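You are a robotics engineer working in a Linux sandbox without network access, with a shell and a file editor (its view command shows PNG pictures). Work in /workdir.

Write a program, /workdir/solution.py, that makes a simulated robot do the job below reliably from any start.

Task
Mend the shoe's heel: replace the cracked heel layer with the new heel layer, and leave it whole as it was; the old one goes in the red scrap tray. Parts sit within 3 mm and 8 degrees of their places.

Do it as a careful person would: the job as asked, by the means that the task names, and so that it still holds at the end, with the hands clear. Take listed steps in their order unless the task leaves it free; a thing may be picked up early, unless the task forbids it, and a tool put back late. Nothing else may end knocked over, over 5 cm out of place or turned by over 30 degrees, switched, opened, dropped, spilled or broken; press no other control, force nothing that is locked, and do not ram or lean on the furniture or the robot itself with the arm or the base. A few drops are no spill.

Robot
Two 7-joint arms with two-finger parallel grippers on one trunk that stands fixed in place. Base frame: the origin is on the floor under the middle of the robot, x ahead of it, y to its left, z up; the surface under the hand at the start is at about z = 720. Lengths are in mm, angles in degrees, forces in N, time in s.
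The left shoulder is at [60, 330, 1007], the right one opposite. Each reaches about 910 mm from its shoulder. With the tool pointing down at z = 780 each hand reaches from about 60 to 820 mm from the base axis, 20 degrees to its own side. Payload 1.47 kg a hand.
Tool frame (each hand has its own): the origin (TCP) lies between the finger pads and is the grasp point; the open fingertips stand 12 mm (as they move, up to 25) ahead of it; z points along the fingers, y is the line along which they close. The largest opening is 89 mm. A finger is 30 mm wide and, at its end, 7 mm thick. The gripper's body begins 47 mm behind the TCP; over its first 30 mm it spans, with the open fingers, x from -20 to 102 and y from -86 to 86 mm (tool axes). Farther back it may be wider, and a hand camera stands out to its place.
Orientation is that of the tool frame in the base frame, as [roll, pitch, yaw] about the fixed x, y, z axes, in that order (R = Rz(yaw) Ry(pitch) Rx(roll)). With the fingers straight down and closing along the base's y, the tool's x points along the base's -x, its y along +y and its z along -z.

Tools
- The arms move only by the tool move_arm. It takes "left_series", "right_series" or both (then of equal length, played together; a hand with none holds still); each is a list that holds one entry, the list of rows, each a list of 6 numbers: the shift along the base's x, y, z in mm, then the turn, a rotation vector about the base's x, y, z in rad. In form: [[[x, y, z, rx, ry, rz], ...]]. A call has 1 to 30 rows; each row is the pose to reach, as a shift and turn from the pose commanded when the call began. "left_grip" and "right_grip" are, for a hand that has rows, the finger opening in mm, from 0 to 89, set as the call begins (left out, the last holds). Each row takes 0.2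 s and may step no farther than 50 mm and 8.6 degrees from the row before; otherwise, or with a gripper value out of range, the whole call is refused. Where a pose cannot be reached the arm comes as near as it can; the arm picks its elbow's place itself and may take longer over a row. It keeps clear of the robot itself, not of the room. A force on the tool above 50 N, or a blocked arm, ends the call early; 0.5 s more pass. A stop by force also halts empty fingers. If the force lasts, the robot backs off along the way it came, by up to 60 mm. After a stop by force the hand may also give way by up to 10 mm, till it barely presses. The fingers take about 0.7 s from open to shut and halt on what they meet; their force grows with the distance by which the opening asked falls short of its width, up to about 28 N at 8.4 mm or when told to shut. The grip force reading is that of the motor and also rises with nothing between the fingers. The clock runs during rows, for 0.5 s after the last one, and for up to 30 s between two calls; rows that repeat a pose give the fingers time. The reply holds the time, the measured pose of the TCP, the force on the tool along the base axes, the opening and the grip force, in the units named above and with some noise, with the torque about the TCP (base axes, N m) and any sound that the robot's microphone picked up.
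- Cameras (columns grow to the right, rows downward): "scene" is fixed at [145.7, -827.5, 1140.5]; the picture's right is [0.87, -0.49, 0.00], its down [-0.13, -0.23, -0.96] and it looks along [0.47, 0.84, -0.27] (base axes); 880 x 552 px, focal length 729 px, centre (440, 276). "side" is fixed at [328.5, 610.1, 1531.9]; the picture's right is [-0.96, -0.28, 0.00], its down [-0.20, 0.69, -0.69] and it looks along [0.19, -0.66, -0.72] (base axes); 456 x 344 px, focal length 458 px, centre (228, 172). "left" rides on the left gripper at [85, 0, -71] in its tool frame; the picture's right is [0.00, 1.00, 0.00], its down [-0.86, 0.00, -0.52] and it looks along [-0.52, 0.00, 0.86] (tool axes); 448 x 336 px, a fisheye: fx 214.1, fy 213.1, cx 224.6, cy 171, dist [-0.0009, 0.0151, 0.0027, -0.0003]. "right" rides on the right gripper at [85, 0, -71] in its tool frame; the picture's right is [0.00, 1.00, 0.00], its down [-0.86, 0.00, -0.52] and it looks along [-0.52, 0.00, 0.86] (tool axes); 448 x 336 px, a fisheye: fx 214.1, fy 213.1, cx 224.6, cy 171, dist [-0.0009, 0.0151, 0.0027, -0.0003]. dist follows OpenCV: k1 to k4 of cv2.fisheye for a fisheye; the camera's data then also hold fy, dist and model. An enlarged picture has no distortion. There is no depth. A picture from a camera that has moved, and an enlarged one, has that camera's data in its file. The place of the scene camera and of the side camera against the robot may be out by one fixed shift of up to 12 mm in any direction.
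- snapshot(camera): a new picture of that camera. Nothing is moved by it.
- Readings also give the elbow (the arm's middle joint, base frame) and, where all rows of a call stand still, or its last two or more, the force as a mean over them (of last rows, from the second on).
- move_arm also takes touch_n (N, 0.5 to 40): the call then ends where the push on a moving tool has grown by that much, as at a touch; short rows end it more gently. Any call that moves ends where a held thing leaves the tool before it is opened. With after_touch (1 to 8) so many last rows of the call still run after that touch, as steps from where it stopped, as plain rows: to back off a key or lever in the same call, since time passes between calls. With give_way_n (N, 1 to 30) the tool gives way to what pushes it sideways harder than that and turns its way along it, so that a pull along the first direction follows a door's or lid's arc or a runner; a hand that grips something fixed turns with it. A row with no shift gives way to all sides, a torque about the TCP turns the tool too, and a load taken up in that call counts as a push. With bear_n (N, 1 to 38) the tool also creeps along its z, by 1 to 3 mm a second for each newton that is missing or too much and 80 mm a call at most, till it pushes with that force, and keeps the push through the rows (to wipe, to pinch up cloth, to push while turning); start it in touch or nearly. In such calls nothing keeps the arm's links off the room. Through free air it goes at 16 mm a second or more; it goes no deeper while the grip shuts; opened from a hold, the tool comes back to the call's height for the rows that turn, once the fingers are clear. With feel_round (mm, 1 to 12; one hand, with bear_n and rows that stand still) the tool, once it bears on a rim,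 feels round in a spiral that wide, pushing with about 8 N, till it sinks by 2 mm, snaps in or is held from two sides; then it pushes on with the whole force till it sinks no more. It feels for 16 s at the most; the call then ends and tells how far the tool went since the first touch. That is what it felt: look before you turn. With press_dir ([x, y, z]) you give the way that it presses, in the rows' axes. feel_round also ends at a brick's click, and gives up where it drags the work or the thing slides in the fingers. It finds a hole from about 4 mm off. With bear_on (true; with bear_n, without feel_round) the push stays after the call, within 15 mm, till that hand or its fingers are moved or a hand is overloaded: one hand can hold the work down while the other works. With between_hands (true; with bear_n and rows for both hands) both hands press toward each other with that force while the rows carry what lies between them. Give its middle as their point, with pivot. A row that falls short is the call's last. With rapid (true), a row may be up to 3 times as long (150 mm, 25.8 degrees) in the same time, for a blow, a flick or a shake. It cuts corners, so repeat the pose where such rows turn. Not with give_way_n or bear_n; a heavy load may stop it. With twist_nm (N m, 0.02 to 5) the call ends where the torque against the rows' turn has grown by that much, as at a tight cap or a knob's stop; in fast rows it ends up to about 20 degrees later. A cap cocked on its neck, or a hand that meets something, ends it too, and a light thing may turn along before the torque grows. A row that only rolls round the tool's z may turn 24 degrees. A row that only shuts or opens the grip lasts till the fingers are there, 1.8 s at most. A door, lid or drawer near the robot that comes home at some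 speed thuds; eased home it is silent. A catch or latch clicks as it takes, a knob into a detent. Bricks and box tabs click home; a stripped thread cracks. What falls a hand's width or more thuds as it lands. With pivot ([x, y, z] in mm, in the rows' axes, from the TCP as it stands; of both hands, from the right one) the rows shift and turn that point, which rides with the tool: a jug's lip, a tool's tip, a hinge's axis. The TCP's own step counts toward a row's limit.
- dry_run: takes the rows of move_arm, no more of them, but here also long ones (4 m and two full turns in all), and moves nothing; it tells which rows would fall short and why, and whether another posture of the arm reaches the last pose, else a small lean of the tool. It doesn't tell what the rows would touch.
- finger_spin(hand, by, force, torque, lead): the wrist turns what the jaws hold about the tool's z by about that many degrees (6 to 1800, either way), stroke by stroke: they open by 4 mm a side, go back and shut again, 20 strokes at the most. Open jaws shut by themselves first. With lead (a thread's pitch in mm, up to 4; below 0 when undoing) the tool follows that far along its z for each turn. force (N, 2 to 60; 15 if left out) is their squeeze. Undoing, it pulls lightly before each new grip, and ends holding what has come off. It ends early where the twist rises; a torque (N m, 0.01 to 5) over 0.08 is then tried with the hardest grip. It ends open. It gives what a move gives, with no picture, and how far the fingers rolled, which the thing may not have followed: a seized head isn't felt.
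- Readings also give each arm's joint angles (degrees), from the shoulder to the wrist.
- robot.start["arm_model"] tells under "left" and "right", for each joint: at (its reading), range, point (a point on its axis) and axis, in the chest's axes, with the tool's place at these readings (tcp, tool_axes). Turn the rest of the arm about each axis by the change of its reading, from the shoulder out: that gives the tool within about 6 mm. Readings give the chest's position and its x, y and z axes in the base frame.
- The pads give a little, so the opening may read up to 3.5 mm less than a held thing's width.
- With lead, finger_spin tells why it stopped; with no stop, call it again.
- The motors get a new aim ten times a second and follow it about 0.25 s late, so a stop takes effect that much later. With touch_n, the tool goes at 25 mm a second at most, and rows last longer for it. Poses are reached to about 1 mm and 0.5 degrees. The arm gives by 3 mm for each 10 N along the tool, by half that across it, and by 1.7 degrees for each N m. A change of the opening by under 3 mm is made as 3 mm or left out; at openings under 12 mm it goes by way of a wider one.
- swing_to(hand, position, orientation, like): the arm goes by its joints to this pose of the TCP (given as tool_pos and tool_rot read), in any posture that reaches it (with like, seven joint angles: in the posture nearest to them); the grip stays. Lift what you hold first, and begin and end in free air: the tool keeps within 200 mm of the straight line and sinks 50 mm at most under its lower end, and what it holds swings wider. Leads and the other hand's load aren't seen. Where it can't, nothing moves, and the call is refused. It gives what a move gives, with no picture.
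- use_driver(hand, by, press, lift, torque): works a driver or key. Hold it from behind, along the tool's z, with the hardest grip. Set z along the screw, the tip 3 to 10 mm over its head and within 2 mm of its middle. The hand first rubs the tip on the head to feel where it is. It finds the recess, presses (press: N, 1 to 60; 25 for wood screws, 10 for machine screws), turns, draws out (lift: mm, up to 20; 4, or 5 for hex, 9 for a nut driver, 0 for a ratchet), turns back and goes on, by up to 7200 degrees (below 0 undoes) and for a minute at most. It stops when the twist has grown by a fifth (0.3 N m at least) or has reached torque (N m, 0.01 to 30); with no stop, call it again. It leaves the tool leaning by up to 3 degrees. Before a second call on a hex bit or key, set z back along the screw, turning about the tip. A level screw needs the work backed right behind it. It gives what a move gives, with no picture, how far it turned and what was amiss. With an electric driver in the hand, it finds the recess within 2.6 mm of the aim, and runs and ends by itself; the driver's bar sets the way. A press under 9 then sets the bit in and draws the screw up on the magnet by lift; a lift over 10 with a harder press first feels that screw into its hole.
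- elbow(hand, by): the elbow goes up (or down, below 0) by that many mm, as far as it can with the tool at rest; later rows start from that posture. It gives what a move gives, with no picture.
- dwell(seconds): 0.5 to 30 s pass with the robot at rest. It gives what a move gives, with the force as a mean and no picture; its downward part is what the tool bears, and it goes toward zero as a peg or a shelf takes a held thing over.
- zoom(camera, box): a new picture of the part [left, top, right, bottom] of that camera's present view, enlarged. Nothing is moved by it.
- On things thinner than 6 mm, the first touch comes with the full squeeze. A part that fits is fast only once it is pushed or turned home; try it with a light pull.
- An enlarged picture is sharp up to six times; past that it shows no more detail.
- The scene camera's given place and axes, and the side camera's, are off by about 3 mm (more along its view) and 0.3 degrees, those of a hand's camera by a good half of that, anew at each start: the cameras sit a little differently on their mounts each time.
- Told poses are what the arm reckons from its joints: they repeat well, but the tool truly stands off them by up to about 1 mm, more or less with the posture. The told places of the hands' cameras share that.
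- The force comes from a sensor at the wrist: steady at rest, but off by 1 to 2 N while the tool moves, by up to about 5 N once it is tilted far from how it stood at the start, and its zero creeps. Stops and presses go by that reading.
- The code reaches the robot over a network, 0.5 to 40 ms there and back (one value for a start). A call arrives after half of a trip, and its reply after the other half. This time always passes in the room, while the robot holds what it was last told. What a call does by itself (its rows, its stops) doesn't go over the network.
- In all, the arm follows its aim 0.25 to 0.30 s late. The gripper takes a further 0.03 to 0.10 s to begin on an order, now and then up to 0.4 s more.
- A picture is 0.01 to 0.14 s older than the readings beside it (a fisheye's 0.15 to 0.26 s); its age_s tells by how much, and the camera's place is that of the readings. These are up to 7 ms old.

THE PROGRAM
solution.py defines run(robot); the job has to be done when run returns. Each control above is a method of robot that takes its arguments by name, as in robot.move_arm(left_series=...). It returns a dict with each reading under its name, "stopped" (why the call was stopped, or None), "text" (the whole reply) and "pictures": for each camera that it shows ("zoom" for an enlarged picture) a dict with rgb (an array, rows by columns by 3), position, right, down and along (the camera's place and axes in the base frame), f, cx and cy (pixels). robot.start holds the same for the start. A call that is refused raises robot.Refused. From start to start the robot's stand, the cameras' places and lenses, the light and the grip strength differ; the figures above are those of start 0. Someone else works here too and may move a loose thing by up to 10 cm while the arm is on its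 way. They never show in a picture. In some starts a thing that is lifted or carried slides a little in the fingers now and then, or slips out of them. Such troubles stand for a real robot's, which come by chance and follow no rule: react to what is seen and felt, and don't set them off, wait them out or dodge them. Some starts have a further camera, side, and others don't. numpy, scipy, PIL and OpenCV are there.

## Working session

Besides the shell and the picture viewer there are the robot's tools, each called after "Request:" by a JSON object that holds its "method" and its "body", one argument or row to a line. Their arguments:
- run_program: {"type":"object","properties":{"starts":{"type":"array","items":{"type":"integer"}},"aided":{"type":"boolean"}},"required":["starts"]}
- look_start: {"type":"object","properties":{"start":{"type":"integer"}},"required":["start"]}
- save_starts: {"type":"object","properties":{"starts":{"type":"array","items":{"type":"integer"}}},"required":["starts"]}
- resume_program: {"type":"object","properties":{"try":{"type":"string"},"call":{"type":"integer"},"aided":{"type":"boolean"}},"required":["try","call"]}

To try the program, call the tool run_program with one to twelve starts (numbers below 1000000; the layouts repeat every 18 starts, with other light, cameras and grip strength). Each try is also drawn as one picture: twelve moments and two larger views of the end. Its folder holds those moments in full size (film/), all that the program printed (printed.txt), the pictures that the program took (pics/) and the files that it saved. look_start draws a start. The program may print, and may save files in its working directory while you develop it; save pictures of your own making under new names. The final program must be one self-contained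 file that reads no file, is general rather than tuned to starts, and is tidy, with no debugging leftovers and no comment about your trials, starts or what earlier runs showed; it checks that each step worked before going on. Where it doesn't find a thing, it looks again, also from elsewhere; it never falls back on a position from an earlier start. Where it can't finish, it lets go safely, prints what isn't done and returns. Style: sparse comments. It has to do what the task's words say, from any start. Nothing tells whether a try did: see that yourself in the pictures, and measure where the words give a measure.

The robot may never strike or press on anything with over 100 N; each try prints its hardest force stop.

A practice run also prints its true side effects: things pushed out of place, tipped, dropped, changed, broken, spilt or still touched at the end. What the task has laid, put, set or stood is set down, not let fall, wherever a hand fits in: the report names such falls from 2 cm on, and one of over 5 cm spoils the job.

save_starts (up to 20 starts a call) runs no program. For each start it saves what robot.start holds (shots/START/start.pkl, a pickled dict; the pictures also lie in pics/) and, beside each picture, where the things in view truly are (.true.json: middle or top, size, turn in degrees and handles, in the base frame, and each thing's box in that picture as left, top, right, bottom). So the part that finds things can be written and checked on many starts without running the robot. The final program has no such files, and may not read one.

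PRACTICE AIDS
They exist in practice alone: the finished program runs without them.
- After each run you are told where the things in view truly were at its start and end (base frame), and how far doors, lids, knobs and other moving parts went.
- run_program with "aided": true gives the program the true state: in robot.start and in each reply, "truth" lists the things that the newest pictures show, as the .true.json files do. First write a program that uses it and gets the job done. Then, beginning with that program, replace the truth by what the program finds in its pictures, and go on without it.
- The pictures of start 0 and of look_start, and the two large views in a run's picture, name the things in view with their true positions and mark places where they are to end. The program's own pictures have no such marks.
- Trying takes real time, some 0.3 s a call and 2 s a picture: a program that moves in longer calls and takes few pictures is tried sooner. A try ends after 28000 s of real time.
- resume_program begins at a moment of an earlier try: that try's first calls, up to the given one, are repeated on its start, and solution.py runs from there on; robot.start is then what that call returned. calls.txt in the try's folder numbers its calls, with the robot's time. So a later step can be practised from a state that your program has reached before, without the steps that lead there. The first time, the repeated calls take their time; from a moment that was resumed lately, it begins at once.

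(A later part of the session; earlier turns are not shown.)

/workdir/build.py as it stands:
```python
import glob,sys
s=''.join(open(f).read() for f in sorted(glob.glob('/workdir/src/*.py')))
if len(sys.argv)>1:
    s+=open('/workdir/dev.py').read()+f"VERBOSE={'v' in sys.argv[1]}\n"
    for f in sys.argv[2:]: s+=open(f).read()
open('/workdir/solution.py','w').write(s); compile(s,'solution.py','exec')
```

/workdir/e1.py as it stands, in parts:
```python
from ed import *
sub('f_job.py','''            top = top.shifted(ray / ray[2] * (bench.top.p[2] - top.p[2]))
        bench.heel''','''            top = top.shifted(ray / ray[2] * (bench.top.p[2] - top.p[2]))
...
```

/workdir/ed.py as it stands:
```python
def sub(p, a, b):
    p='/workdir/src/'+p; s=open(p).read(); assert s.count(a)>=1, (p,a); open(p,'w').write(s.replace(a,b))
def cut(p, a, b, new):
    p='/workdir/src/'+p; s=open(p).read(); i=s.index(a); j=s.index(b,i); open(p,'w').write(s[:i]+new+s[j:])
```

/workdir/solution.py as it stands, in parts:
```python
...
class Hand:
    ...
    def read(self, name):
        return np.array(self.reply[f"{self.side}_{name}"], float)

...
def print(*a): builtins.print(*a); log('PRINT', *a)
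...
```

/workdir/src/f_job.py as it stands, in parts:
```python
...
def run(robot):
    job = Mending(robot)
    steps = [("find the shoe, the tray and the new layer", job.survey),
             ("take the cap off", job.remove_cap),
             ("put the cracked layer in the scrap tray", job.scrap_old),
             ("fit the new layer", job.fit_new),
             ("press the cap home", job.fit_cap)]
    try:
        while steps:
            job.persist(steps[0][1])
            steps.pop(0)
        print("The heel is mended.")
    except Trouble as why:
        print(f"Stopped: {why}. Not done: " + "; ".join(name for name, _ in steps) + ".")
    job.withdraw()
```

Request:
{"method": "run_program", "body": {
  "starts": [89,93,94,95,96,97],
  "aided": true
}}

```text
start 89: the program ran to its end; ended at 476 s after 334 calls; force stops 0; side effects: heel old was dropped, not set down; cracked heel layer was let fall 14 cm into its place; picture: runs/042_start89/film.png
truly, at the start (base frame, mm): new heel layer middle [440.0, 201.0, 741.0], turned -82.0 degrees; black rubber heel cap middle [460.0, 68.0, 864.0], turned -90.0 degrees; cracked heel layer middle [460.0, 68.0, 854.0], turned -90.0 degrees; heel scrap top [410.0, -240.0, 734.0], turned -90.0 degrees; brown shoe on its stand middle [460.0, -20.0, 797.0], turned -90.0 degrees; red scrap tray middle [410.0, -240.0, 744.0], turned -90.0 degrees; green work board middle [410.0, 0.0, 728.0], turned -90.0 degrees
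truly, at the end (base frame, mm): new heel layer middle [461.0, 67.0, 854.0], turned -90.0 degrees; black rubber heel cap middle [460.0, 68.0, 864.0], turned -90.0 degrees; cracked heel layer middle [394.0, -222.0, 738.0], turned -69.0 degrees; heel scrap top [410.0, -240.0, 734.0], turned -90.0 degrees; red scrap tray middle [410.0, -240.0, 744.0], turned -90.0 degrees; cream brush cup middle [610.0, -370.0, 768.0], turned -90.0 degrees; brown shoe on its stand middle [460.0, -20.0, 797.0], turned -90.0 degrees; steel dish for used swabs middle [600.0, -500.0, 729.0], turned -2.0 degrees
Setback: injected drop.
Setback: no hand could get at the cracked layer.
Setback: no hand could get at the cracked layer.
Setback: no hand could get at the cracked layer.
Setback: the arm was stopped.
Setback: no hand could get at the cracked layer.
Setback: it is not where it was.
Setback: injected drop.
The heel is mended.

start 93: the program ran to its end; ended at 462 s after 352 calls; force stops 0; side effects: none; picture: runs/042_start93/film.png
truly, at the start (base frame, mm): new heel layer middle [490.0, 201.0, 741.0], turned -82.0 degrees; black rubber heel cap middle [510.0, 68.0, 864.0], turned -90.0 degrees; cracked heel layer middle [510.0, 68.0, 854.0], turned -90.0 degrees; heel scrap top [460.0, -240.0, 734.0], turned -90.0 degrees; brown shoe on its stand middle [510.0, -20.0, 797.0], turned -90.0 degrees; red scrap tray middle [460.0, -240.0, 744.0], turned -90.0 degrees; green work board middle [460.0, 0.0, 728.0], turned -90.0 degrees; cream brush cup middle [660.0, -370.0, 768.0], turned -90.0 degrees
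truly, at the end (base frame, mm): new heel layer middle [510.0, 68.0, 854.0], turned -89.0 degrees; black rubber heel cap middle [510.0, 68.0, 864.0], turned -90.0 degrees; cracked heel layer middle [461.0, -242.0, 738.0], turned -150.0 degrees; heel scrap top [460.0, -240.0, 734.0], turned -90.0 degrees; red scrap tray middle [460.0, -240.0, 744.0], turned -90.0 degrees; cream brush cup middle [660.0, -370.0, 768.0], turned -90.0 degrees; brown shoe on its stand middle [510.0, -20.0, 797.0], turned -90.0 degrees
Setback: injected drop.
Setback: it slipped out of the fingers.
Setback: injected drop.
Setback: injected drop.
The heel is mended.

start 94: the program ran to its end; ended at 356 s after 252 calls; force stops 0; side effects: none; picture: runs/042_start94/film.png
truly, at the start (base frame, mm): new heel layer middle [490.0, 251.0, 741.0], turned -82.0 degrees; black rubber heel cap middle [510.0, 118.0, 864.0], turned -90.0 degrees; cracked heel layer middle [510.0, 118.0, 854.0], turned -90.0 degrees; heel scrap top [460.0, -190.0, 734.0], turned -90.0 degrees; brown shoe on its stand middle [510.0, 30.0, 797.0], turned -90.0 degrees; red scrap tray middle [460.0, -190.0, 744.0], turned -90.0 degrees; green work board middle [460.0, 50.0, 728.0], turned -90.0 degrees
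truly, at the end (base frame, mm): new heel layer middle [510.0, 117.0, 854.0], turned -90.0 degrees; black rubber heel cap middle [510.0, 118.0, 864.0], turned -90.0 degrees; cracked heel layer middle [462.0, -192.0, 738.0], turned -75.0 degrees; heel scrap top [460.0, -190.0, 734.0], turned -90.0 degrees; red scrap tray middle [460.0, -190.0, 744.0], turned -90.0 degrees; cream brush cup middle [660.0, -320.0, 768.0], turned -90.0 degrees; brown shoe on its stand middle [510.0, 30.0, 797.0], turned -90.0 degrees; steel dish for used swabs middle [650.0, -450.0, 729.0], turned -2.0 degrees; green work board middle [460.0, 50.0, 728.0], turned -90.0 degrees
Setback: injected drop.
Setback: injected drop.
Setback: it slipped out of the fingers.
Setback: injected drop.
The heel is mended.

start 95: the program ran to its end; ended at 413 s after 285 calls; force stops 0; side effects: none; picture: runs/042_start95/film.png
truly, at the start (base frame, mm): new heel layer middle [440.0, 201.0, 741.0], turned -82.0 degrees; black rubber heel cap middle [460.0, 68.0, 864.0], turned -90.0 degrees; cracked heel layer middle [460.0, 68.0, 854.0], turned -90.0 degrees; heel scrap top [410.0, -240.0, 734.0], turned -90.0 degrees; brown shoe on its stand middle [460.0, -20.0, 797.0], turned -90.0 degrees; green work board middle [410.0, 0.0, 728.0], turned -90.0 degrees; red scrap tray middle [410.0, -240.0, 744.0], turned -90.0 degrees
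truly, at the end (base frame, mm): new heel layer middle [461.0, 67.0, 854.0], turned -90.0 degrees; black rubber heel cap middle [460.0, 68.0, 864.0], turned -90.0 degrees; cracked heel layer middle [414.0, -245.0, 738.0], turned -150.0 degrees; heel scrap top [410.0, -240.0, 734.0], turned -90.0 degrees; red scrap tray middle [410.0, -240.0, 744.0], turned -90.0 degrees; cream brush cup middle [610.0, -370.0, 768.0], turned -90.0 degrees; brown shoe on its stand middle [460.0, -20.0, 797.0], turned -90.0 degrees; steel dish for used swabs middle [600.0, -500.0, 729.0], turned -2.0 degrees
Setback: injected drop.
Setback: no hand could get at the cracked layer.
Setback: injected drop.
Setback: injected drop.
The heel is mended.

start 96: the program ran to its end; ended at 315 s after 225 calls; force stops 0; side effects: none; picture: runs/042_start96/film.png
truly, at the start (base frame, mm): new heel layer middle [490.0, 201.0, 741.0], turned -82.0 degrees; black rubber heel cap middle [510.0, 68.0, 864.0], turned -90.0 degrees; cracked heel layer middle [510.0, 68.0, 854.0], turned -90.0 degrees; heel scrap top [460.0, -240.0, 734.0], turned -90.0 degrees; brown shoe on its stand middle [510.0, -19.0, 797.0], turned -90.0 degrees; red scrap tray middle [460.0, -240.0, 744.0], turned -90.0 degrees
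truly, at the end (base frame, mm): new heel layer middle [510.0, 67.0, 854.0], turned -90.0 degrees; black rubber heel cap middle [510.0, 68.0, 864.0], turned -90.0 degrees; cracked heel layer middle [463.0, -246.0, 738.0], turned -75.0 degrees; heel scrap top [460.0, -240.0, 734.0], turned -90.0 degrees; red scrap tray middle [460.0, -240.0, 744.0], turned -90.0 degrees; cream brush cup middle [660.0, -370.0, 768.0], turned -90.0 degrees; brown shoe on its stand middle [510.0, -20.0, 797.0], turned -90.0 degrees
Setback: injected drop.
Setback: injected drop.
The heel is mended.

start 97: the program ran to its end; ended at 506 s after 363 calls; force stops 0; side effects: none; picture: runs/042_start97/film.png
truly, at the start (base frame, mm): new heel layer middle [490.0, 251.0, 741.0], turned -82.0 degrees; black rubber heel cap middle [510.0, 118.0, 864.0], turned -90.0 degrees; cracked heel layer middle [510.0, 118.0, 854.0], turned -90.0 degrees; heel scrap top [460.0, -190.0, 734.0], turned -90.0 degrees; brown shoe on its stand middle [510.0, 31.0, 797.0], turned -90.0 degrees; red scrap tray middle [460.0, -190.0, 744.0], turned -90.0 degrees; green work board middle [460.0, 50.0, 728.0], turned -90.0 degrees; cream brush cup middle [660.0, -320.0, 768.0], turned -90.0 degrees
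truly, at the end (base frame, mm): new heel layer middle [511.0, 117.0, 854.0], turned -90.0 degrees; black rubber heel cap middle [510.0, 118.0, 864.0], turned -90.0 degrees; cracked heel layer middle [464.0, -193.0, 738.0], turned 135.0 degrees; heel scrap top [460.0, -190.0, 734.0], turned -90.0 degrees; red scrap tray middle [460.0, -190.0, 744.0], turned -90.0 degrees; cream brush cup middle [660.0, -320.0, 768.0], turned -90.0 degrees; brown shoe on its stand middle [510.0, 30.0, 797.0], turned -90.0 degrees; steel dish for used swabs middle [650.0, -450.0, 729.0], turned -2.0 degrees; green work board middle [460.0, 50.0, 728.0], turned -90.0 degrees
Setback: it slipped out of the fingers.
Setback: injected drop.
Setback: it slipped out of the fingers.
Setback: injected drop.
Setback: it slipped out of the fingers.
Setback: injected drop.
The heel is mended.
```

```bash
cd /workdir && sed -n '28,125p' runs/042_start89/log.txt | grep -v "^   dry" | cut -c1-190 | head -75
```

```text
  fit cap #49 ag 0.94 [368.9 131.3 740.6] yaw -89.7 tilt 0.0 ERR [-0.1  0.3  0.6] 0.3 truetilt 0 gap [0.8 1.7 5.7 6.5] 0.2s
STEP 1
choose_grip #56 t77.2 old [460.2  66.9 858.4] 
pick_up #58 t77.2 right old [ 4.   0.  15.6]
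  fit old #60 ag 0.87 [460.4  67.3 859.1] yaw -90.0 tilt 0.0 ERR [ 0.4 -0.7  0.1] -0.0 truetilt 0 gap [2.4 0.9 3.5 4.5] 0.2s
  fit old #63 ag 0.83 [460.   68.  859.4] yaw -90.1 tilt 0.0 ERR [-0.  -0.   0.4] -0.1 truetilt 0 gap [2.  1.1 3.8 4.6] 0.2s
ease_off #65 t92.6 right 
  bear 1.5 0.2/0.0 0.1/0.0 -0.2/1.6 -0.7/3.2 -> [460.4  62.8 877.2] [-0.3  0.1 -0.7]
scrap #69 t97.7 right
   #73 t103.0 r [ 409.5 -242.   907.7] F [-0.2  0.   0. ] w 64.5 0.0 ['heard: thud'] 
INJ dropped old at [ 409.5 -242.   907.7] -> [385.0, -208.0, 752.0] -90.0 29
PRINT Setback: injected drop.
recover #75 t104.4
STEP 1
search #81 t110.4 old  
  fit old #84 ag 0.55 [ 384.4 -202.2  760.4] yaw -90.0 tilt 0.0 ERR [-0.6  5.8  3.4] -0.0 truetilt 29 gap [2.7 1.  3.3 4.4] 0.2s
  fit old #84 ag 0.57 [ 384.5 -202.7  761. ] yaw -90.2 tilt 4.8 ERR [-0.5  5.3  4. ] -0.2 truetilt 29 gap [2.7 1.  3.3 4.4] 0.1s
  fit old #84 ag 0.88 [ 386.  -210.7  755.1] yaw -89.7 tilt 28.9 ERR [ 1.  -2.7 -1.9] 0.3 truetilt 29 gap [2.7 0.9 3.4 4.4] 0.5s
  fit old #84 ag 0.88 [ 386.1 -210.7  754.6] yaw -89.7 tilt 28.7 ERR [ 1.1 -2.7 -2.4] 0.3 truetilt 29 gap [2.7 0.9 3.4 4.4] 0.1s
choose_grip #84 t110.4 old [ 386.4 -211.2  752.3] 
make_room #84 t110.4 old [ 386.4 -211.2  752.3]
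  unwind right [ 34. -35. -15. 144.  -9.  70. -65.] -> [  54.  -18.  -15.  114.   -5.   83. -140.] [ 377.1 -107.  1090.5]
  unwind left [-10. -32.   6. 131.   3.  80.  85.] -> [  49.  -23.  -13.  119.   -5.   84. -143.] [ 367.6  135.6 1087.9]
  fit old #105 ag 0.92 [ 385.2 -211.2  755.3] yaw -89.8 tilt 28.7 ERR [ 0.2 -3.2 -1.7] 0.2 truetilt 29 gap [2.4 0.9 3.5 4.5] 0.1s
PRINT Setback: no hand could get at the cracked layer.
recover #105 t145.1
STEP 1
choose_grip #111 t152.1 old [ 385.2 -211.2  755.3] 
make_room #111 t152.1 old [ 385.2 -211.2  755.3]
  unwind right [ 28. -35. -10. 144.  -6.  69. -68.] -> [  52.  -18.  -14.  114.   -4.   84. -141.] [ 376.9 -106.8 1091. ]
  unwind left [-17. -32.  12. 131.   6.  81.  82.] -> [  47.  -23.  -12.  119.   -4.   84. -143.] [ 367.4  135.7 1087.8]
  fit old #132 ag 0.90 [ 385.2 -211.1  755.5] yaw -89.8 tilt 28.7 ERR [ 0.2 -3.1 -1.5] 0.2 truetilt 29 gap [2.5 0.9 3.5 4.5] 0.2s
PRINT Setback: no hand could get at the cracked layer.
recover #132 t185.0
STEP 1
choose_grip #138 t192.1 old [ 385.2 -211.1  755.5] 
make_room #138 t192.1 old [ 385.2 -211.1  755.5]
  unwind right [ 28. -34.  -9. 144.  -6.  69. -68.] -> [  51.  -18.  -13.  114.   -4.   84. -141.] [ 376.6 -106.5 1090.8]
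  unwind left [-18. -32.  12. 131.   7.  81.  81.] -> [  46.  -22.  -11.  119.   -4.   83. -144.] [ 367.5  135.5 1087.6]
  fit old #159 ag 0.91 [ 385.4 -211.1  755.4] yaw -89.8 tilt 28.7 ERR [ 0.4 -3.1 -1.6] 0.2 truetilt 29 gap [2.5 0.9 3.4 4.4] 0.1s
PRINT Setback: no hand could get at the cracked layer.
recover #159 t224.9
STEP 1
choose_grip #168 t233.9 old [ 385.4 -211.1  755.4] 
pick_up #171 t233.9 right old [-4.1  0.  20.1]
  fit old #174 ag 0.85 [ 385.6 -210.9  755.4] yaw -89.9 tilt 28.7 ERR [ 0.6 -2.9 -1.6] 0.1 truetilt 29 gap [2.3 1.2 3.5 4.3] 0.1s
  fit old #174 ag 0.90 [ 385.6 -210.6  756. ] yaw -89.7 tilt 29.3 ERR [ 0.6 -2.6 -1. ] 0.3 truetilt 29 gap [2.3 1.2 3.5 4.3] 0.2s
  fit old #174 ag 0.90 [ 385.6 -210.6  756. ] yaw -89.7 tilt 29.3 ERR [ 0.6 -2.6 -1. ] 0.3 truetilt 29 gap [2.3 1.2 3.5 4.3] 0.4s
  fit old #174 ag 0.90 [ 385.6 -210.6  756.1] yaw -89.7 tilt 29.3 ERR [ 0.6 -2.6 -0.9] 0.3 truetilt 29 gap [2.3 1.2 3.5 4.3] 0.1s
   #176 t247.0 r [ 385.8 -216.1  777.8] F [-0.2 -0.5  1.9] w 68.9 0.9 [] stopped in row 8 (right hand): the force on the tool changed by as much as 
  fit old #178 ag 0.73 [ 385.3 -211.1  755. ] yaw -90.1 tilt 28.8 ERR [ 0.3 -3.1 -2. ] -0.1 truetilt 29 gap [2.  1.4 3.8 4.4] 0.2s
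  fit old #178 ag 0.85 [ 385.4 -210.6  755.7] yaw -89.9 tilt 29.5 ERR [ 0.4 -2.6 -1.3] 0.1 truetilt 29 gap [2.  1.4 3.7 4.4] 0.2s
  fit old #178 ag 0.85 [ 385.4 -210.6  755.7] yaw -90.1 tilt 29.6 ERR [ 0.4 -2.6 -1.3] -0.1 truetilt 29 gap [2.  1.4 3.7 4.4] 0.6s
  fit old #178 ag 0.85 [ 385.4 -210.6  755.7] yaw -90.0 tilt 29.6 ERR [ 0.4 -2.6 -1.3] 0.0 truetilt 29 gap [2.  1.4 3.7 4.4] 0.1s
   #180 t252.0 r [ 386.2 -215.8  779.1] F [0.2 0.  0. ] w 44.7 0.0 [] stopped in row 3 (right hand): the held thing left the tool; the commanded 
PRINT Setback: the arm was stopped.
recover #180 t252.0
STEP 1
choose_grip #186 t259.0 old [ 385.4 -210.6  755.7] 
make_room #186 t259.0 old [ 385.4 -210.6  755.7]
  unwind right [ 27. -35.  -9. 145.  -5.  70. -68.] -> [  51.  -18.  -13.  114.   -4.   83. -141.] [ 376.6 -106.7 1090.4]
```

View /workdir/runs/042_start89/film.png

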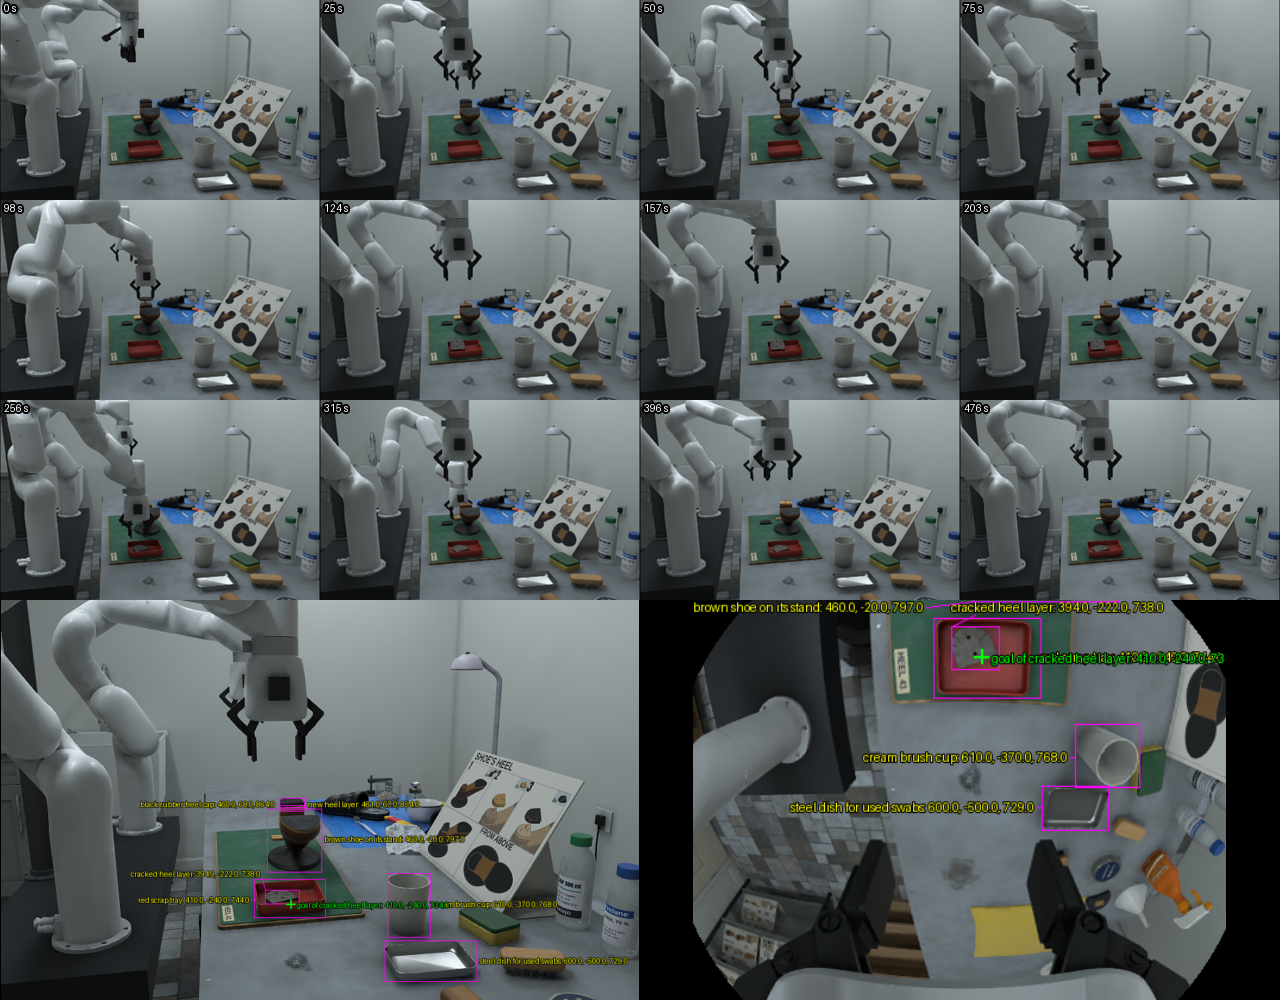

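```bash
cd /workdir && cat > e2.py <<'E'
from ed import *
sub('f_job.py','''    except Trouble as why:
        print(f"Stopped''','''    except (Trouble, robot.Refused) as why:
        print(f"Stopped''')
E
python3 e2.py && python3 build.py && awk 'length>120' solution.py; python3 -m pyflakes solution.py 2>&1 | head; python3 - <<'E'
import re,ast
s=open('/workdir/solution.py').read()
t=ast.parse(s)
names=set()
for n in ast.walk(t):
    if isinstance(n,(ast.FunctionDef,ast.ClassDef)): names.add(n.name)
    if isinstance(n,ast.Name) and isinstance(n.ctx,ast.Store): names.add(n.id)
    if isinstance(n,ast.Attribute) and isinstance(n.ctx,ast.Store): names.add(n.attr)
    if isinstance(n,ast.arg): names.add(n.arg)
print([n for n in names if len(re.findall(r'\b'+n+r'\b',s))<2])
print(len(s.split('\n')), [l.strip() for l in s.split('\n') if '#' in l])
print(re.findall(r'truth|open\(|pickle|import \w+',s))
E
cp solution.py bak/clean_ctx6a.py
```

```text
python3.13: No module named pyflakes
['run', '__mul__']
1437 ["# The shoe on its stand, in the heel's frame: boxes, and upright ovals (x of the middle, half axes, z from and to).", 'RISER = ([-19, -19, -20], [19, 19, -9])  # the block under the new layer, in its frame', "# A part's frame: origin in the middle of its upper face, x toward the straight edge, z out of that face.", "EYE = np.array([85.0, 0.0, -71.0])  # a hand's camera in its tool frame", 'MOST_DROP = 7.0  # how far the fingertips may stand out below a part that is set down', 'CROWDED = 78.0  # parts with their middles closer than this may leave no room for a finger', 'SIDE_GIVE = 0.15  # mm that the arm gives to each N across the tool', 'GOOD_FIT, FAIR_FIT = 0.66, 0.52  # to find a part, and to confirm it where it is known to be', '(-2.4, 0, 0), (1.4, 1.4, 0), (-1.4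, -1.4, 0), (1.4, -1.4, 0), (-1.4, 1.4, 0))  # x, y and turn', '# Moving about', '# Looking', "if abs(turned) < 4:  # so little may be a layer's play on the pegs", '# Choosing', '# Handling', '# The job: each step returns whether it is done, and is called again if not']
['import suppress', 'import lru_cache', 'import islice', 'import cv2', 'import numpy', 'import Rotation']
```

Request:
{"method": "run_program", "body": {
  "starts": [100,101,102,103,104,105,106,107,108,109,110,111]
}}

```text
start 100: the program ran to its end; ended at 240 s after 166 calls; force stops 0; side effects: none; picture: runs/043_start100/film.png
truly, at the start (base frame, mm): new heel layer middle [440.0, 201.0, 741.0], turned -82.0 degrees; black rubber heel cap middle [460.0, 68.0, 864.0], turned -90.0 degrees; cracked heel layer middle [460.0, 68.0, 854.0], turned -90.0 degrees; heel scrap top [410.0, -240.0, 734.0], turned -90.0 degrees; brown shoe on its stand middle [460.0, -20.0, 797.0], turned -90.0 degrees; red scrap tray middle [410.0, -240.0, 744.0], turned -90.0 degrees; green work board middle [410.0, 0.0, 728.0], turned -90.0 degrees
truly, at the end (base frame, mm): new heel layer middle [460.0, 68.0, 854.0], turned -90.0 degrees; black rubber heel cap middle [460.0, 68.0, 864.0], turned -90.0 degrees; cracked heel layer middle [413.0, -243.0, 738.0], turned -75.0 degrees; heel scrap top [410.0, -240.0, 734.0], turned -90.0 degrees; red scrap tray middle [410.0, -240.0, 744.0], turned -90.0 degrees; cream brush cup middle [610.0, -370.0, 768.0], turned -90.0 degrees; brown shoe on its stand middle [460.0, -20.0, 797.0], turned -90.0 degrees; steel dish for used swabs middle [600.0, -500.0, 729.0], turned -2.0 degrees
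The heel is mended.

start 101: the program ran to its end; ended at 252 s after 165 calls; force stops 0; side effects: none; picture: runs/043_start101/film.png
truly, at the start (base frame, mm): new heel layer middle [440.0, 201.0, 741.0], turned -82.0 degrees; black rubber heel cap middle [460.0, 68.0, 864.0], turned -90.0 degrees; cracked heel layer middle [460.0, 68.0, 854.0], turned -90.0 degrees; heel scrap top [410.0, -240.0, 734.0], turned -90.0 degrees; brown shoe on its stand middle [460.0, -20.0, 797.0], turned -90.0 degrees; green work board middle [410.0, 0.0, 728.0], turned -90.0 degrees; red scrap tray middle [410.0, -240.0, 744.0], turned -90.0 degrees
truly, at the end (base frame, mm): new heel layer middle [461.0, 68.0, 854.0], turned -90.0 degrees; black rubber heel cap middle [460.0, 68.0, 864.0], turned -90.0 degrees; cracked heel layer middle [414.0, -244.0, 738.0], turned 90.0 degrees; heel scrap top [410.0, -240.0, 734.0], turned -90.0 degrees; red scrap tray middle [410.0, -240.0, 744.0], turned -90.0 degrees; cream brush cup middle [610.0, -370.0, 768.0], turned -90.0 degrees; brown shoe on its stand middle [460.0, -20.0, 797.0], turned -90.0 degrees; steel dish for used swabs middle [600.0, -500.0, 729.0], turned -2.0 degrees
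The heel is mended.

start 102: the program ran to its end; ended at 241 s after 167 calls; force stops 0; side effects: none; picture: runs/043_start102/film.png
truly, at the start (base frame, mm): new heel layer middle [440.0, 201.0, 741.0], turned -82.0 degrees; black rubber heel cap middle [460.0, 68.0, 864.0], turned -90.0 degrees; cracked heel layer middle [460.0, 68.0, 854.0], turned -90.0 degrees; heel scrap top [410.0, -240.0, 734.0], turned -90.0 degrees; brown shoe on its stand middle [460.0, -20.0, 797.0], turned -90.0 degrees; red scrap tray middle [410.0, -240.0, 744.0], turned -90.0 degrees; green work board middle [410.0, 0.0, 728.0], turned -90.0 degrees
truly, at the end (base frame, mm): new heel layer middle [461.0, 68.0, 854.0], turned -90.0 degrees; black rubber heel cap middle [460.0, 68.0, 864.0], turned -90.0 degrees; cracked heel layer middle [413.0, -242.0, 738.0], turned -75.0 degrees; heel scrap top [410.0, -240.0, 734.0], turned -90.0 degrees; red scrap tray middle [410.0, -240.0, 744.0], turned -90.0 degrees; cream brush cup middle [610.0, -370.0, 768.0], turned -90.0 degrees; brown shoe on its stand middle [460.0, -20.0, 797.0], turned -90.0 degrees; steel dish for used swabs middle [600.0, -500.0, 729.0], turned -2.0 degrees
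The heel is mended.

start 103: the program ran to its end; ended at 256 s after 177 calls; force stops 0; side effects: none; picture: runs/043_start103/film.png
truly, at the start (base frame, mm): new heel layer middle [440.0, 201.0, 741.0], turned -82.0 degrees; black rubber heel cap middle [460.0, 68.0, 864.0], turned -90.0 degrees; cracked heel layer middle [460.0, 68.0, 854.0], turned -90.0 degrees; heel scrap top [410.0, -240.0, 734.0], turned -90.0 degrees; brown shoe on its stand middle [460.0, -20.0, 797.0], turned -90.0 degrees; red scrap tray middle [410.0, -240.0, 744.0], turned -90.0 degrees
truly, at the end (base frame, mm): new heel layer middle [460.0, 67.0, 854.0], turned -90.0 degrees; black rubber heel cap middle [460.0, 67.0, 866.0], turned -90.0 degrees; cracked heel layer middle [411.0, -241.0, 738.0], turned 90.0 degrees; heel scrap top [410.0, -240.0, 734.0], turned -90.0 degrees; red scrap tray middle [410.0, -240.0, 744.0], turned -90.0 degrees; cream brush cup middle [610.0, -370.0, 768.0], turned -90.0 degrees; brown shoe on its stand middle [460.0, -20.0, 797.0], turned -90.0 degrees; steel dish for used swabs middle [600.0, -500.0, 729.0], turned -2.0 degrees
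The heel is mended.

start 104: the program ran to its end; ended at 239 s after 164 calls; force stops 0; side effects: none; picture: runs/043_start104/film.png
truly, at the start (base frame, mm): new heel layer middle [440.0, 201.0, 741.0], turned -82.0 degrees; black rubber heel cap middle [460.0, 68.0, 864.0], turned -90.0 degrees; cracked heel layer middle [460.0, 68.0, 854.0], turned -90.0 degrees; heel scrap top [410.0, -240.0, 734.0], turned -90.0 degrees; brown shoe on its stand middle [460.0, -19.0, 797.0], turned -90.0 degrees; red scrap tray middle [410.0, -240.0, 744.0], turned -90.0 degrees; green work board middle [410.0, 0.0, 728.0], turned -90.0 degrees; cream brush cup middle [610.0, -370.0, 768.0], turned -90.0 degrees
truly, at the end (base frame, mm): new heel layer middle [460.0, 68.0, 854.0], turned -89.0 degrees; black rubber heel cap middle [460.0, 68.0, 864.0], turned -90.0 degrees; cracked heel layer middle [412.0, -243.0, 738.0], turned -75.0 degrees; heel scrap top [410.0, -240.0, 734.0], turned -90.0 degrees; red scrap tray middle [410.0, -240.0, 744.0], turned -90.0 degrees; cream brush cup middle [610.0, -370.0, 768.0], turned -90.0 degrees; brown shoe on its stand middle [460.0, -20.0, 797.0], turned -90.0 degrees; steel dish for used swabs middle [600.0, -500.0, 729.0], turned -2.0 degrees
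The heel is mended.

start 105: the program ran to its end; ended at 288 s after 208 calls; force stops 0; side effects: none; picture: runs/043_start105/film.png
truly, at the start (base frame, mm): new heel layer middle [440.0, 201.0, 741.0], turned -82.0 degrees; black rubber heel cap middle [460.0, 68.0, 864.0], turned -90.0 degrees; cracked heel layer middle [460.0, 68.0, 854.0], turned -90.0 degrees; heel scrap top [410.0, -240.0, 734.0], turned -90.0 degrees; brown shoe on its stand middle [460.0, -19.0, 797.0], turned -90.0 degrees; red scrap tray middle [410.0, -240.0, 744.0], turned -90.0 degrees; green work board middle [410.0, 0.0, 728.0], turned -90.0 degrees; cream brush cup middle [610.0, -370.0, 768.0], turned -90.0 degrees
truly, at the end (base frame, mm): new heel layer middle [461.0, 68.0, 854.0], turned -90.0 degrees; black rubber heel cap middle [460.0, 68.0, 864.0], turned -90.0 degrees; cracked heel layer middle [412.0, -241.0, 738.0], turned -75.0 degrees; heel scrap top [410.0, -240.0, 734.0], turned -90.0 degrees; red scrap tray middle [410.0, -240.0, 744.0], turned -90.0 degrees; cream brush cup middle [610.0, -370.0, 768.0], turned -90.0 degrees; brown shoe on its stand middle [460.0, -20.0, 797.0], turned -90.0 degrees; steel dish for used swabs middle [600.0, -500.0, 729.0], turned -2.0 degrees
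The heel is mended.

start 106: the program ran to its end; ended at 235 s after 162 calls; force stops 0; side effects: none; picture: runs/043_start106/film.png
truly, at the start (base frame, mm): new heel layer middle [440.0, 201.0, 741.0], turned -82.0 degrees; black rubber heel cap middle [460.0, 68.0, 864.0], turned -90.0 degrees; cracked heel layer middle [460.0, 68.0, 854.0], turned -90.0 degrees; heel scrap top [410.0, -240.0, 734.0], turned -90.0 degrees; brown shoe on its stand middle [460.0, -20.0, 797.0], turned -90.0 degrees; red scrap tray middle [410.0, -240.0, 744.0], turned -90.0 degrees; green work board middle [410.0, 0.0, 728.0], turned -90.0 degrees; cream brush cup middle [610.0, -370.0, 768.0], turned -90.0 degrees
truly, at the end (base frame, mm): new heel layer middle [460.0, 67.0, 854.0], turned -89.0 degrees; black rubber heel cap middle [460.0, 68.0, 864.0], turned -90.0 degrees; cracked heel layer middle [412.0, -243.0, 738.0], turned -75.0 degrees; heel scrap top [410.0, -240.0, 734.0], turned -90.0 degrees; red scrap tray middle [410.0, -240.0, 744.0], turned -90.0 degrees; cream brush cup middle [610.0, -370.0, 768.0], turned -90.0 degrees; brown shoe on its stand middle [460.0, -20.0, 797.0], turned -90.0 degrees; steel dish for used swabs middle [600.0, -500.0, 729.0], turned -2.0 degrees
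The heel is mended.

start 107: the program ran to its end; ended at 253 s after 167 calls; force stops 0; side effects: none; picture: runs/043_start107/film.png
truly, at the start (base frame, mm): new heel layer middle [440.0, 201.0, 741.0], turned -82.0 degrees; black rubber heel cap middle [460.0, 68.0, 864.0], turned -90.0 degrees; cracked heel layer middle [460.0, 68.0, 854.0], turned -90.0 degrees; heel scrap top [410.0, -240.0, 734.0], turned -90.0 degrees; brown shoe on its stand middle [460.0, -20.0, 797.0], turned -90.0 degrees; red scrap tray middle [410.0, -240.0, 744.0], turned -90.0 degrees; green work board middle [410.0, 0.0, 728.0], turned -90.0 degrees
truly, at the end (base frame, mm): new heel layer middle [460.0, 67.0, 854.0], turned -90.0 degrees; black rubber heel cap middle [460.0, 68.0, 864.0], turned -90.0 degrees; cracked heel layer middle [418.0, -241.0, 738.0], turned 89.0 degrees; heel scrap top [410.0, -240.0, 734.0], turned -90.0 degrees; red scrap tray middle [410.0, -240.0, 744.0], turned -90.0 degrees; cream brush cup middle [610.0, -370.0, 768.0], turned -90.0 degrees; brown shoe on its stand middle [460.0, -20.0, 797.0], turned -90.0 degrees; steel dish for used swabs middle [600.0, -500.0, 729.0], turned -2.0 degrees
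The heel is mended.

start 108: the program ran to its end; ended at 260 s after 181 calls; force stops 0; side effects: none; picture: runs/043_start108/film.png
truly, at the start (base frame, mm): new heel layer middle [490.0, 201.0, 741.0], turned -82.0 degrees; black rubber heel cap middle [510.0, 68.0, 864.0], turned -90.0 degrees; cracked heel layer middle [510.0, 68.0, 854.0], turned -90.0 degrees; heel scrap top [460.0, -240.0, 734.0], turned -90.0 degrees; brown shoe on its stand middle [510.0, -20.0, 797.0], turned -90.0 degrees; red scrap tray middle [460.0, -240.0, 744.0], turned -90.0 degrees; green work board middle [460.0, 0.0, 728.0], turned -90.0 degrees
truly, at the end (base frame, mm): new heel layer middle [510.0, 68.0, 854.0], turned -90.0 degrees; black rubber heel cap middle [510.0, 68.0, 864.0], turned -90.0 degrees; cracked heel layer middle [463.0, -245.0, 738.0], turned 89.0 degrees; heel scrap top [460.0, -240.0, 734.0], turned -90.0 degrees; red scrap tray middle [460.0, -240.0, 744.0], turned -90.0 degrees; cream brush cup middle [660.0, -370.0, 768.0], turned -90.0 degrees; brown shoe on its stand middle [510.0, -20.0, 797.0], turned -90.0 degrees
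The heel is mended.

start 109: the program ran to its end; ended at 291 s after 196 calls; force stops 0; side effects: none; picture: runs/043_start109/film.png
truly, at the start (base frame, mm): new heel layer middle [490.0, 251.0, 741.0], turned -82.0 degrees; black rubber heel cap middle [510.0, 118.0, 864.0], turned -90.0 degrees; cracked heel layer middle [510.0, 118.0, 854.0], turned -90.0 degrees; heel scrap top [460.0, -190.0, 734.0], turned -90.0 degrees; brown shoe on its stand middle [510.0, 31.0, 797.0], turned -90.0 degrees; green work board middle [460.0, 50.0, 728.0], turned -90.0 degrees; red scrap tray middle [460.0, -190.0, 744.0], turned -90.0 degrees
truly, at the end (base frame, mm): new heel layer middle [510.0, 118.0, 854.0], turned -90.0 degrees; black rubber heel cap middle [510.0, 118.0, 864.0], turned -90.0 degrees; cracked heel layer middle [462.0, -193.0, 738.0], turned 91.0 degrees; heel scrap top [460.0, -190.0, 734.0], turned -90.0 degrees; red scrap tray middle [460.0, -190.0, 744.0], turned -90.0 degrees; cream brush cup middle [660.0, -320.0, 768.0], turned -90.0 degrees; brown shoe on its stand middle [510.0, 30.0, 797.0], turned -90.0 degrees; steel dish for used swabs middle [650.0, -450.0, 729.0], turned -2.0 degrees; green work board middle [460.0, 50.0, 728.0], turned -90.0 degrees
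Setback: it slipped out of the fingers.
The heel is mended.

start 110: the program ran to its end; ended at 243 s after 165 calls; force stops 0; side effects: none; picture: runs/043_start110/film.png
truly, at the start (base frame, mm): new heel layer middle [440.0, 201.0, 741.0], turned -82.0 degrees; black rubber heel cap middle [460.0, 68.0, 864.0], turned -90.0 degrees; cracked heel layer middle [460.0, 68.0, 854.0], turned -90.0 degrees; heel scrap top [410.0, -240.0, 734.0], turned -90.0 degrees; brown shoe on its stand middle [460.0, -20.0, 797.0], turned -90.0 degrees; red scrap tray middle [410.0, -240.0, 744.0], turned -90.0 degrees; green work board middle [410.0, 0.0, 728.0], turned -90.0 degrees; cream brush cup middle [610.0, -370.0, 768.0], turned -90.0 degrees
truly, at the end (base frame, mm): new heel layer middle [461.0, 68.0, 854.0], turned -90.0 degrees; black rubber heel cap middle [460.0, 68.0, 864.0], turned -90.0 degrees; cracked heel layer middle [414.0, -243.0, 738.0], turned -75.0 degrees; heel scrap top [410.0, -240.0, 734.0], turned -90.0 degrees; red scrap tray middle [410.0, -240.0, 744.0], turned -90.0 degrees; cream brush cup middle [610.0, -370.0, 768.0], turned -90.0 degrees; brown shoe on its stand middle [460.0, -20.0, 797.0], turned -90.0 degrees; steel dish for used swabs middle [600.0, -500.0, 729.0], turned -2.0 degrees
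The heel is mended.

start 111: the program ran to its end; ended at 251 s after 166 calls; force stops 0; side effects: none; picture: runs/043_start111/film.png
truly, at the start (base frame, mm): new heel layer middle [490.0, 201.0, 741.0], turned -82.0 degrees; black rubber heel cap middle [510.0, 68.0, 864.0], turned -90.0 degrees; cracked heel layer middle [510.0, 68.0, 854.0], turned -90.0 degrees; heel scrap top [460.0, -240.0, 734.0], turned -90.0 degrees; brown shoe on its stand middle [510.0, -20.0, 797.0], turned -90.0 degrees; red scrap tray middle [460.0, -240.0, 744.0], turned -90.0 degrees; green work board middle [460.0, 0.0, 728.0], turned -90.0 degrees
truly, at the end (base frame, mm): new heel layer middle [510.0, 67.0, 854.0], turned -90.0 degrees; black rubber heel cap middle [510.0, 68.0, 864.0], turned -90.0 degrees; cracked heel layer middle [461.0, -244.0, 738.0], turned 91.0 degrees; heel scrap top [460.0, -240.0, 734.0], turned -90.0 degrees; red scrap tray middle [460.0, -240.0, 744.0], turned -90.0 degrees; cream brush cup middle [660.0, -370.0, 768.0], turned -90.0 degrees; brown shoe on its stand middle [510.0, -20.0, 797.0], turned -90.0 degrees
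The heel is mended.
```

```bash
cd /workdir && ls runs/043_start103 && tail -42 runs/043_start103/calls.txt | cut -c1-260; cat runs/043_start103/printed.txt; ls runs/043_start103/pics | tail
```

```text
calls.txt
film
film.png
pics
printed.txt
solution.py
136 198.8 s zoom
137 201.3 s move_arm
138 201.3 s zoom
139 204.8 s move_arm
140 204.8 s zoom
141 206.4 s move_arm
142 208.2 s move_arm
143 209.3 s move_arm
144 210.5 s move_arm
145 211.6 s move_arm
146 212.8 s move_arm
147 213.9 s move_arm
148 215.1 s move_arm
149 216.2 s move_arm
150 217.4 s move_arm
151 218.5 s move_arm
152 219.7 s move_arm
153 221.0 s move_arm
154 223.2 s move_arm
155 223.2 s zoom
156 224.9 s move_arm
157 227.3 s move_arm
158 230.0 s move_arm
159 231.2 s move_arm
160 232.3 s move_arm
161 233.4 s move_arm
162 234.6 s move_arm
163 235.8 s move_arm
164 236.9 s move_arm
165 238.1 s move_arm
166 239.2 s move_arm
167 240.3 s move_arm
168 241.5 s move_arm
169 242.6 s move_arm
170 243.8 s move_arm
171 244.9 s move_arm
172 246.1 s move_arm
173 247.2 s move_arm
174 249.9 s move_arm
175 251.1 s move_arm
176 252.8 s move_arm
177 255.6 s move_arm
The heel is mended.
159_zoom.json
159_zoom.png
163_zoom.json
163_zoom.png
165_zoom.json
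165_zoom.png
168_zoom.json
168_zoom.png
184_zoom.json
184_zoom.png
```

```bash
cd /workdir && python3 build.py v && grep -c . solution.py
```

```text
1287
```

Request:
{"method": "run_program", "body": {
  "starts": [103],
  "aided": true
}}

```text
start 103: the program ran to its end; ended at 245 s after 174 calls; force stops 0; side effects: none; picture: runs/044_start103/film.png
truly, at the start (base frame, mm): new heel layer middle [440.0, 201.0, 741.0], turned -82.0 degrees; black rubber heel cap middle [460.0, 68.0, 864.0], turned -90.0 degrees; cracked heel layer middle [460.0, 68.0, 854.0], turned -90.0 degrees; heel scrap top [410.0, -240.0, 734.0], turned -90.0 degrees; brown shoe on its stand middle [460.0, -20.0, 797.0], turned -90.0 degrees; red scrap tray middle [410.0, -240.0, 744.0], turned -90.0 degrees
truly, at the end (base frame, mm): new heel layer middle [460.0, 67.0, 854.0], turned -90.0 degrees; black rubber heel cap middle [460.0, 67.0, 866.0], turned -89.0 degrees; cracked heel layer middle [411.0, -242.0, 738.0], turned -75.0 degrees; heel scrap top [410.0, -240.0, 734.0], turned -90.0 degrees; red scrap tray middle [410.0, -240.0, 744.0], turned -90.0 degrees; cream brush cup middle [610.0, -370.0, 768.0], turned -90.0 degrees; brown shoe on its stand middle [460.0, -20.0, 797.0], turned -90.0 degrees; steel dish for used swabs middle [600.0, -500.0, 729.0], turned -2.0 degrees
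The heel is mended.
```

```bash
cd /workdir && grep -n "touch z\|offset" runs/044_start103/log.txt; grep -n "^touch_cap" -A7 runs/044_start103/log.txt | head -10 | cut -c1-170; tail -48 runs/044_start103/log.txt | cut -c1-200
```

```text
9:  offset [ 2.84 -0.41 -2.54]
11:  offset [ 3.01 -0.42 -2.39]
14:  offset [ 2.33 -0.45 -0.24]
16:  offset [ 2.36 -0.23 -0.19]
23:  touch z 868.8
166:  touch z 869.9
186:  touch z 869.9
19:touch_cap #19 t24.1 left
20-   #20 t26.1 l [459.5  65.6 943.1] F [ 0.  -0.3  0. ] w 0.0 16.3 [] 
21-   #21 t27.2 l [459.7  67.9 908.9] F [ 0.1 -0.2  0.2] w 0.0 17.0 [] 
22-   #22 t30.4 l [460.8  66.8 893.8] F [-0.5  0.2  0.5] w 0.0 15.7 [] stopped in row 13 (left hand): the force on the tool changed by as much as 
23-  touch z 868.8
24-   #23 t31.6 l [460.5  66.9 923.7] F [ 0.  -0.4 -0.1] w 0.0 16.9 [] 
25-   #24 t33.3 l [460.5  66.9 923.6] F [ 0.  -0.2 -0.1] w 67.6 0.1 [] 
26-choose_grip #24 t33.3 cap [460.1  68.6 868.8] 
--
162:touch_cap #151 t211.4 left
   #137 t194.9 l [460.   63.8 893. ] F [ 0.  -0.3 -0.3] w 58.0 22.0 [] 
   #138 t196.7 l [460.2  64.3 886.9] F [0.  0.2 0.2] w 58.0 22.2 [] stopped in row 6 (left hand): the force on the tool changed by as much as w
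   #139 t197.8 l [460.2  64.2 886.9] F [0.9 2.4 0.2] w 58.0 21.7 [] 
   #140 t199.0 l [460.2  64.3 886.8] F [0.  0.8 2.2] w 58.0 21.8 [] 
   #141 t200.1 l [460.1  64.1 884.5] F [0.5 0.  0.1] w 58.0 22.2 [] 
   #142 t201.3 l [460.2  64.1 884.4] F [0.4 0.2 2.1] w 58.0 21.9 [] 
   #143 t202.4 l [460.3  64.1 884.3] F [-0.8  0.7  4.7] w 58.0 21.6 [] 
   #144 t203.6 l [460.3  64.1 884.3] F [-1.7  1.3  6.5] w 58.0 21.6 [] 
   #145 t204.7 l [460.3  64.1 884.2] F [-2.4  1.8  8.3] w 58.0 22.5 [] 
   #146 t205.8 l [460.2  64.  884.2] F [-1.4  1.3  9.7] w 58.0 22.1 [] 
   #147 t207.0 l [460.2  64.  884.1] F [-2.1  1.7 11.2] w 58.0 22.0 [] 
   #148 t208.1 l [460.1  64.  884.4] F [1.  2.6 1.4] w 58.0 21.9 [] 
  bear -1.2 0.5/0.0 0.5/0.0 2.5/-0.1 0.4/-2.4 2.4/-2.5 5.0/-2.6 6.8/-2.6 8.6/-2.7 10.0/-2.7 11.5/-2.8 -> [460.1  64.  884.4] [1.  2.9 1.7]
let_go #148 t208.1 left
   #149 t209.5 l [460.7  63.  884.3] F [ 0.2 -0.2 -0.1] w 67.6 0.0 ['heard: snap'] 
   #150 t211.4 l [460.   63.4 944.3] F [ 0.  -0.3  0. ] w 67.6 0.0 [] 
  fit cap #151 ag 0.91 [460.2  68.1 870.9] yaw -89.3 tilt 0.0 ERR [ 0.2  1.1 -0.1] -0.3 truetilt 0 gap [0.6 2.  5.8 6.5] 0.2s
press_cap #151 t211.4 left
touch_cap #151 t211.4 left
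   #152 t213.2 l [460.   63.4 944.1] F [ 0.2 -0.2  0. ] w 0.0 17.9 [] 
   #153 t215.6 l [460.4  65.7 907.9] F [ 0.3 -0.2  0.1] w 0.0 17.4 [] 
   #154 t218.4 l [460.9  65.1 894.9] F [ 0.1 -0.1  0.3] w 0.0 16.1 [] stopped in row 11 (left hand): the force on the tool changed by as much as 
  touch z 869.9
   #155 t219.6 l [460.5  65.5 897.6] F [ 0.1 -0.3 -0.1] w 0.0 18.2 [] 
   #156 t220.7 l [460.5  65.5 897.6] F [ 0.2  0.  -0.3] w 0.0 18.0 [] 
   #157 t221.9 l [460.5  65.5 896.3] F [ 0.  -0.2 -0.2] w 0.0 18.1 [] 
   #158 t223.0 l [460.8  65.2 894.8] F [ 0.4 -0.3  0.8] w 0.0 15.1 [] 
   #159 t224.2 l [460.8  65.2 894.7] F [-0.3  0.2  2.5] w 0.0 16.5 [] 
   #160 t225.3 l [460.8  65.2 894.6] F [-1.8  1.4  6.1] w 0.0 16.0 [] 
   #161 t226.4 l [460.8  65.2 894.6] F [-1.  -0.8  7. ] w 0.0 16.2 [] 
   #162 t227.6 l [460.8  65.2 894.5] F [-2.   2.  11.1] w 0.0 16.0 [] 
   #163 t228.7 l [460.8  65.2 894.5] F [-3.2  0.8 12.7] w 0.0 16.2 [] 
   #164 t229.9 l [460.7  65.2 894.4] F [-2.4  0.8 15.5] w 0.0 15.9 [] 
   #165 t231.0 l [460.7  65.2 894.4] F [-3.4  1.4 17.6] w 0.0 16.2 [] 
   #166 t232.2 l [460.7  65.2 894.3] F [-3.   1.5 20.2] w 0.0 16.2 [] 
   #167 t233.3 l [460.8  65.2 894.7] F [-0.2  0.1  1.2] w 0.0 15.4 [] 
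  bear -1.5 0.0/0.0 -0.2/0.0 -0.1/-1.3 0.9/-2.8 2.6/-2.9 6.2/-3.0 7.1/-3.0 11.2/-3.1 12.8/-3.1 15.6/-3.2 17.7/-3.2 20.3/-3.3 -> [460.8  65.2 894.7] [-0.3  0.4  1.3]
   #168 t234.5 l [460.5  65.5 900.1] F [-0.1 -0.2 -0.5] w 0.0 17.7 [] 
touch_cap #168 t234.5 left
   #169 t235.6 l [460.6  65.4 900.1] F [-0.1 -0.3  0. ] w 0.0 17.8 [] 
   #170 t236.8 l [460.8  66.2 908.1] F [ 0.3 -0.1 -0.1] w 0.0 18.0 [] 
   #171 t239.6 l [459.9  65.3 894.9] F [ 0.4 -0.3  0.5] w 0.0 16.1 [] stopped in row 11 (left hand): the force on the tool changed by as much as 
  touch z 869.9
   #172 t240.7 l [459.9  65.6 925. ] F [ 0.1 -0.4 -0.2] w 0.0 18.1 [] 
   #173 t242.5 l [459.9  65.5 924.9] F [-0.1 -0.4  0.1] w 68.0 0.1 [] 
PRINT The heel is mended.
   #174 t245.2 l [ 379.7  340.5 1055.7] F [-0.1 -0.1  0.2] w 68.0 0.0 [] 
END 174 245.2
```

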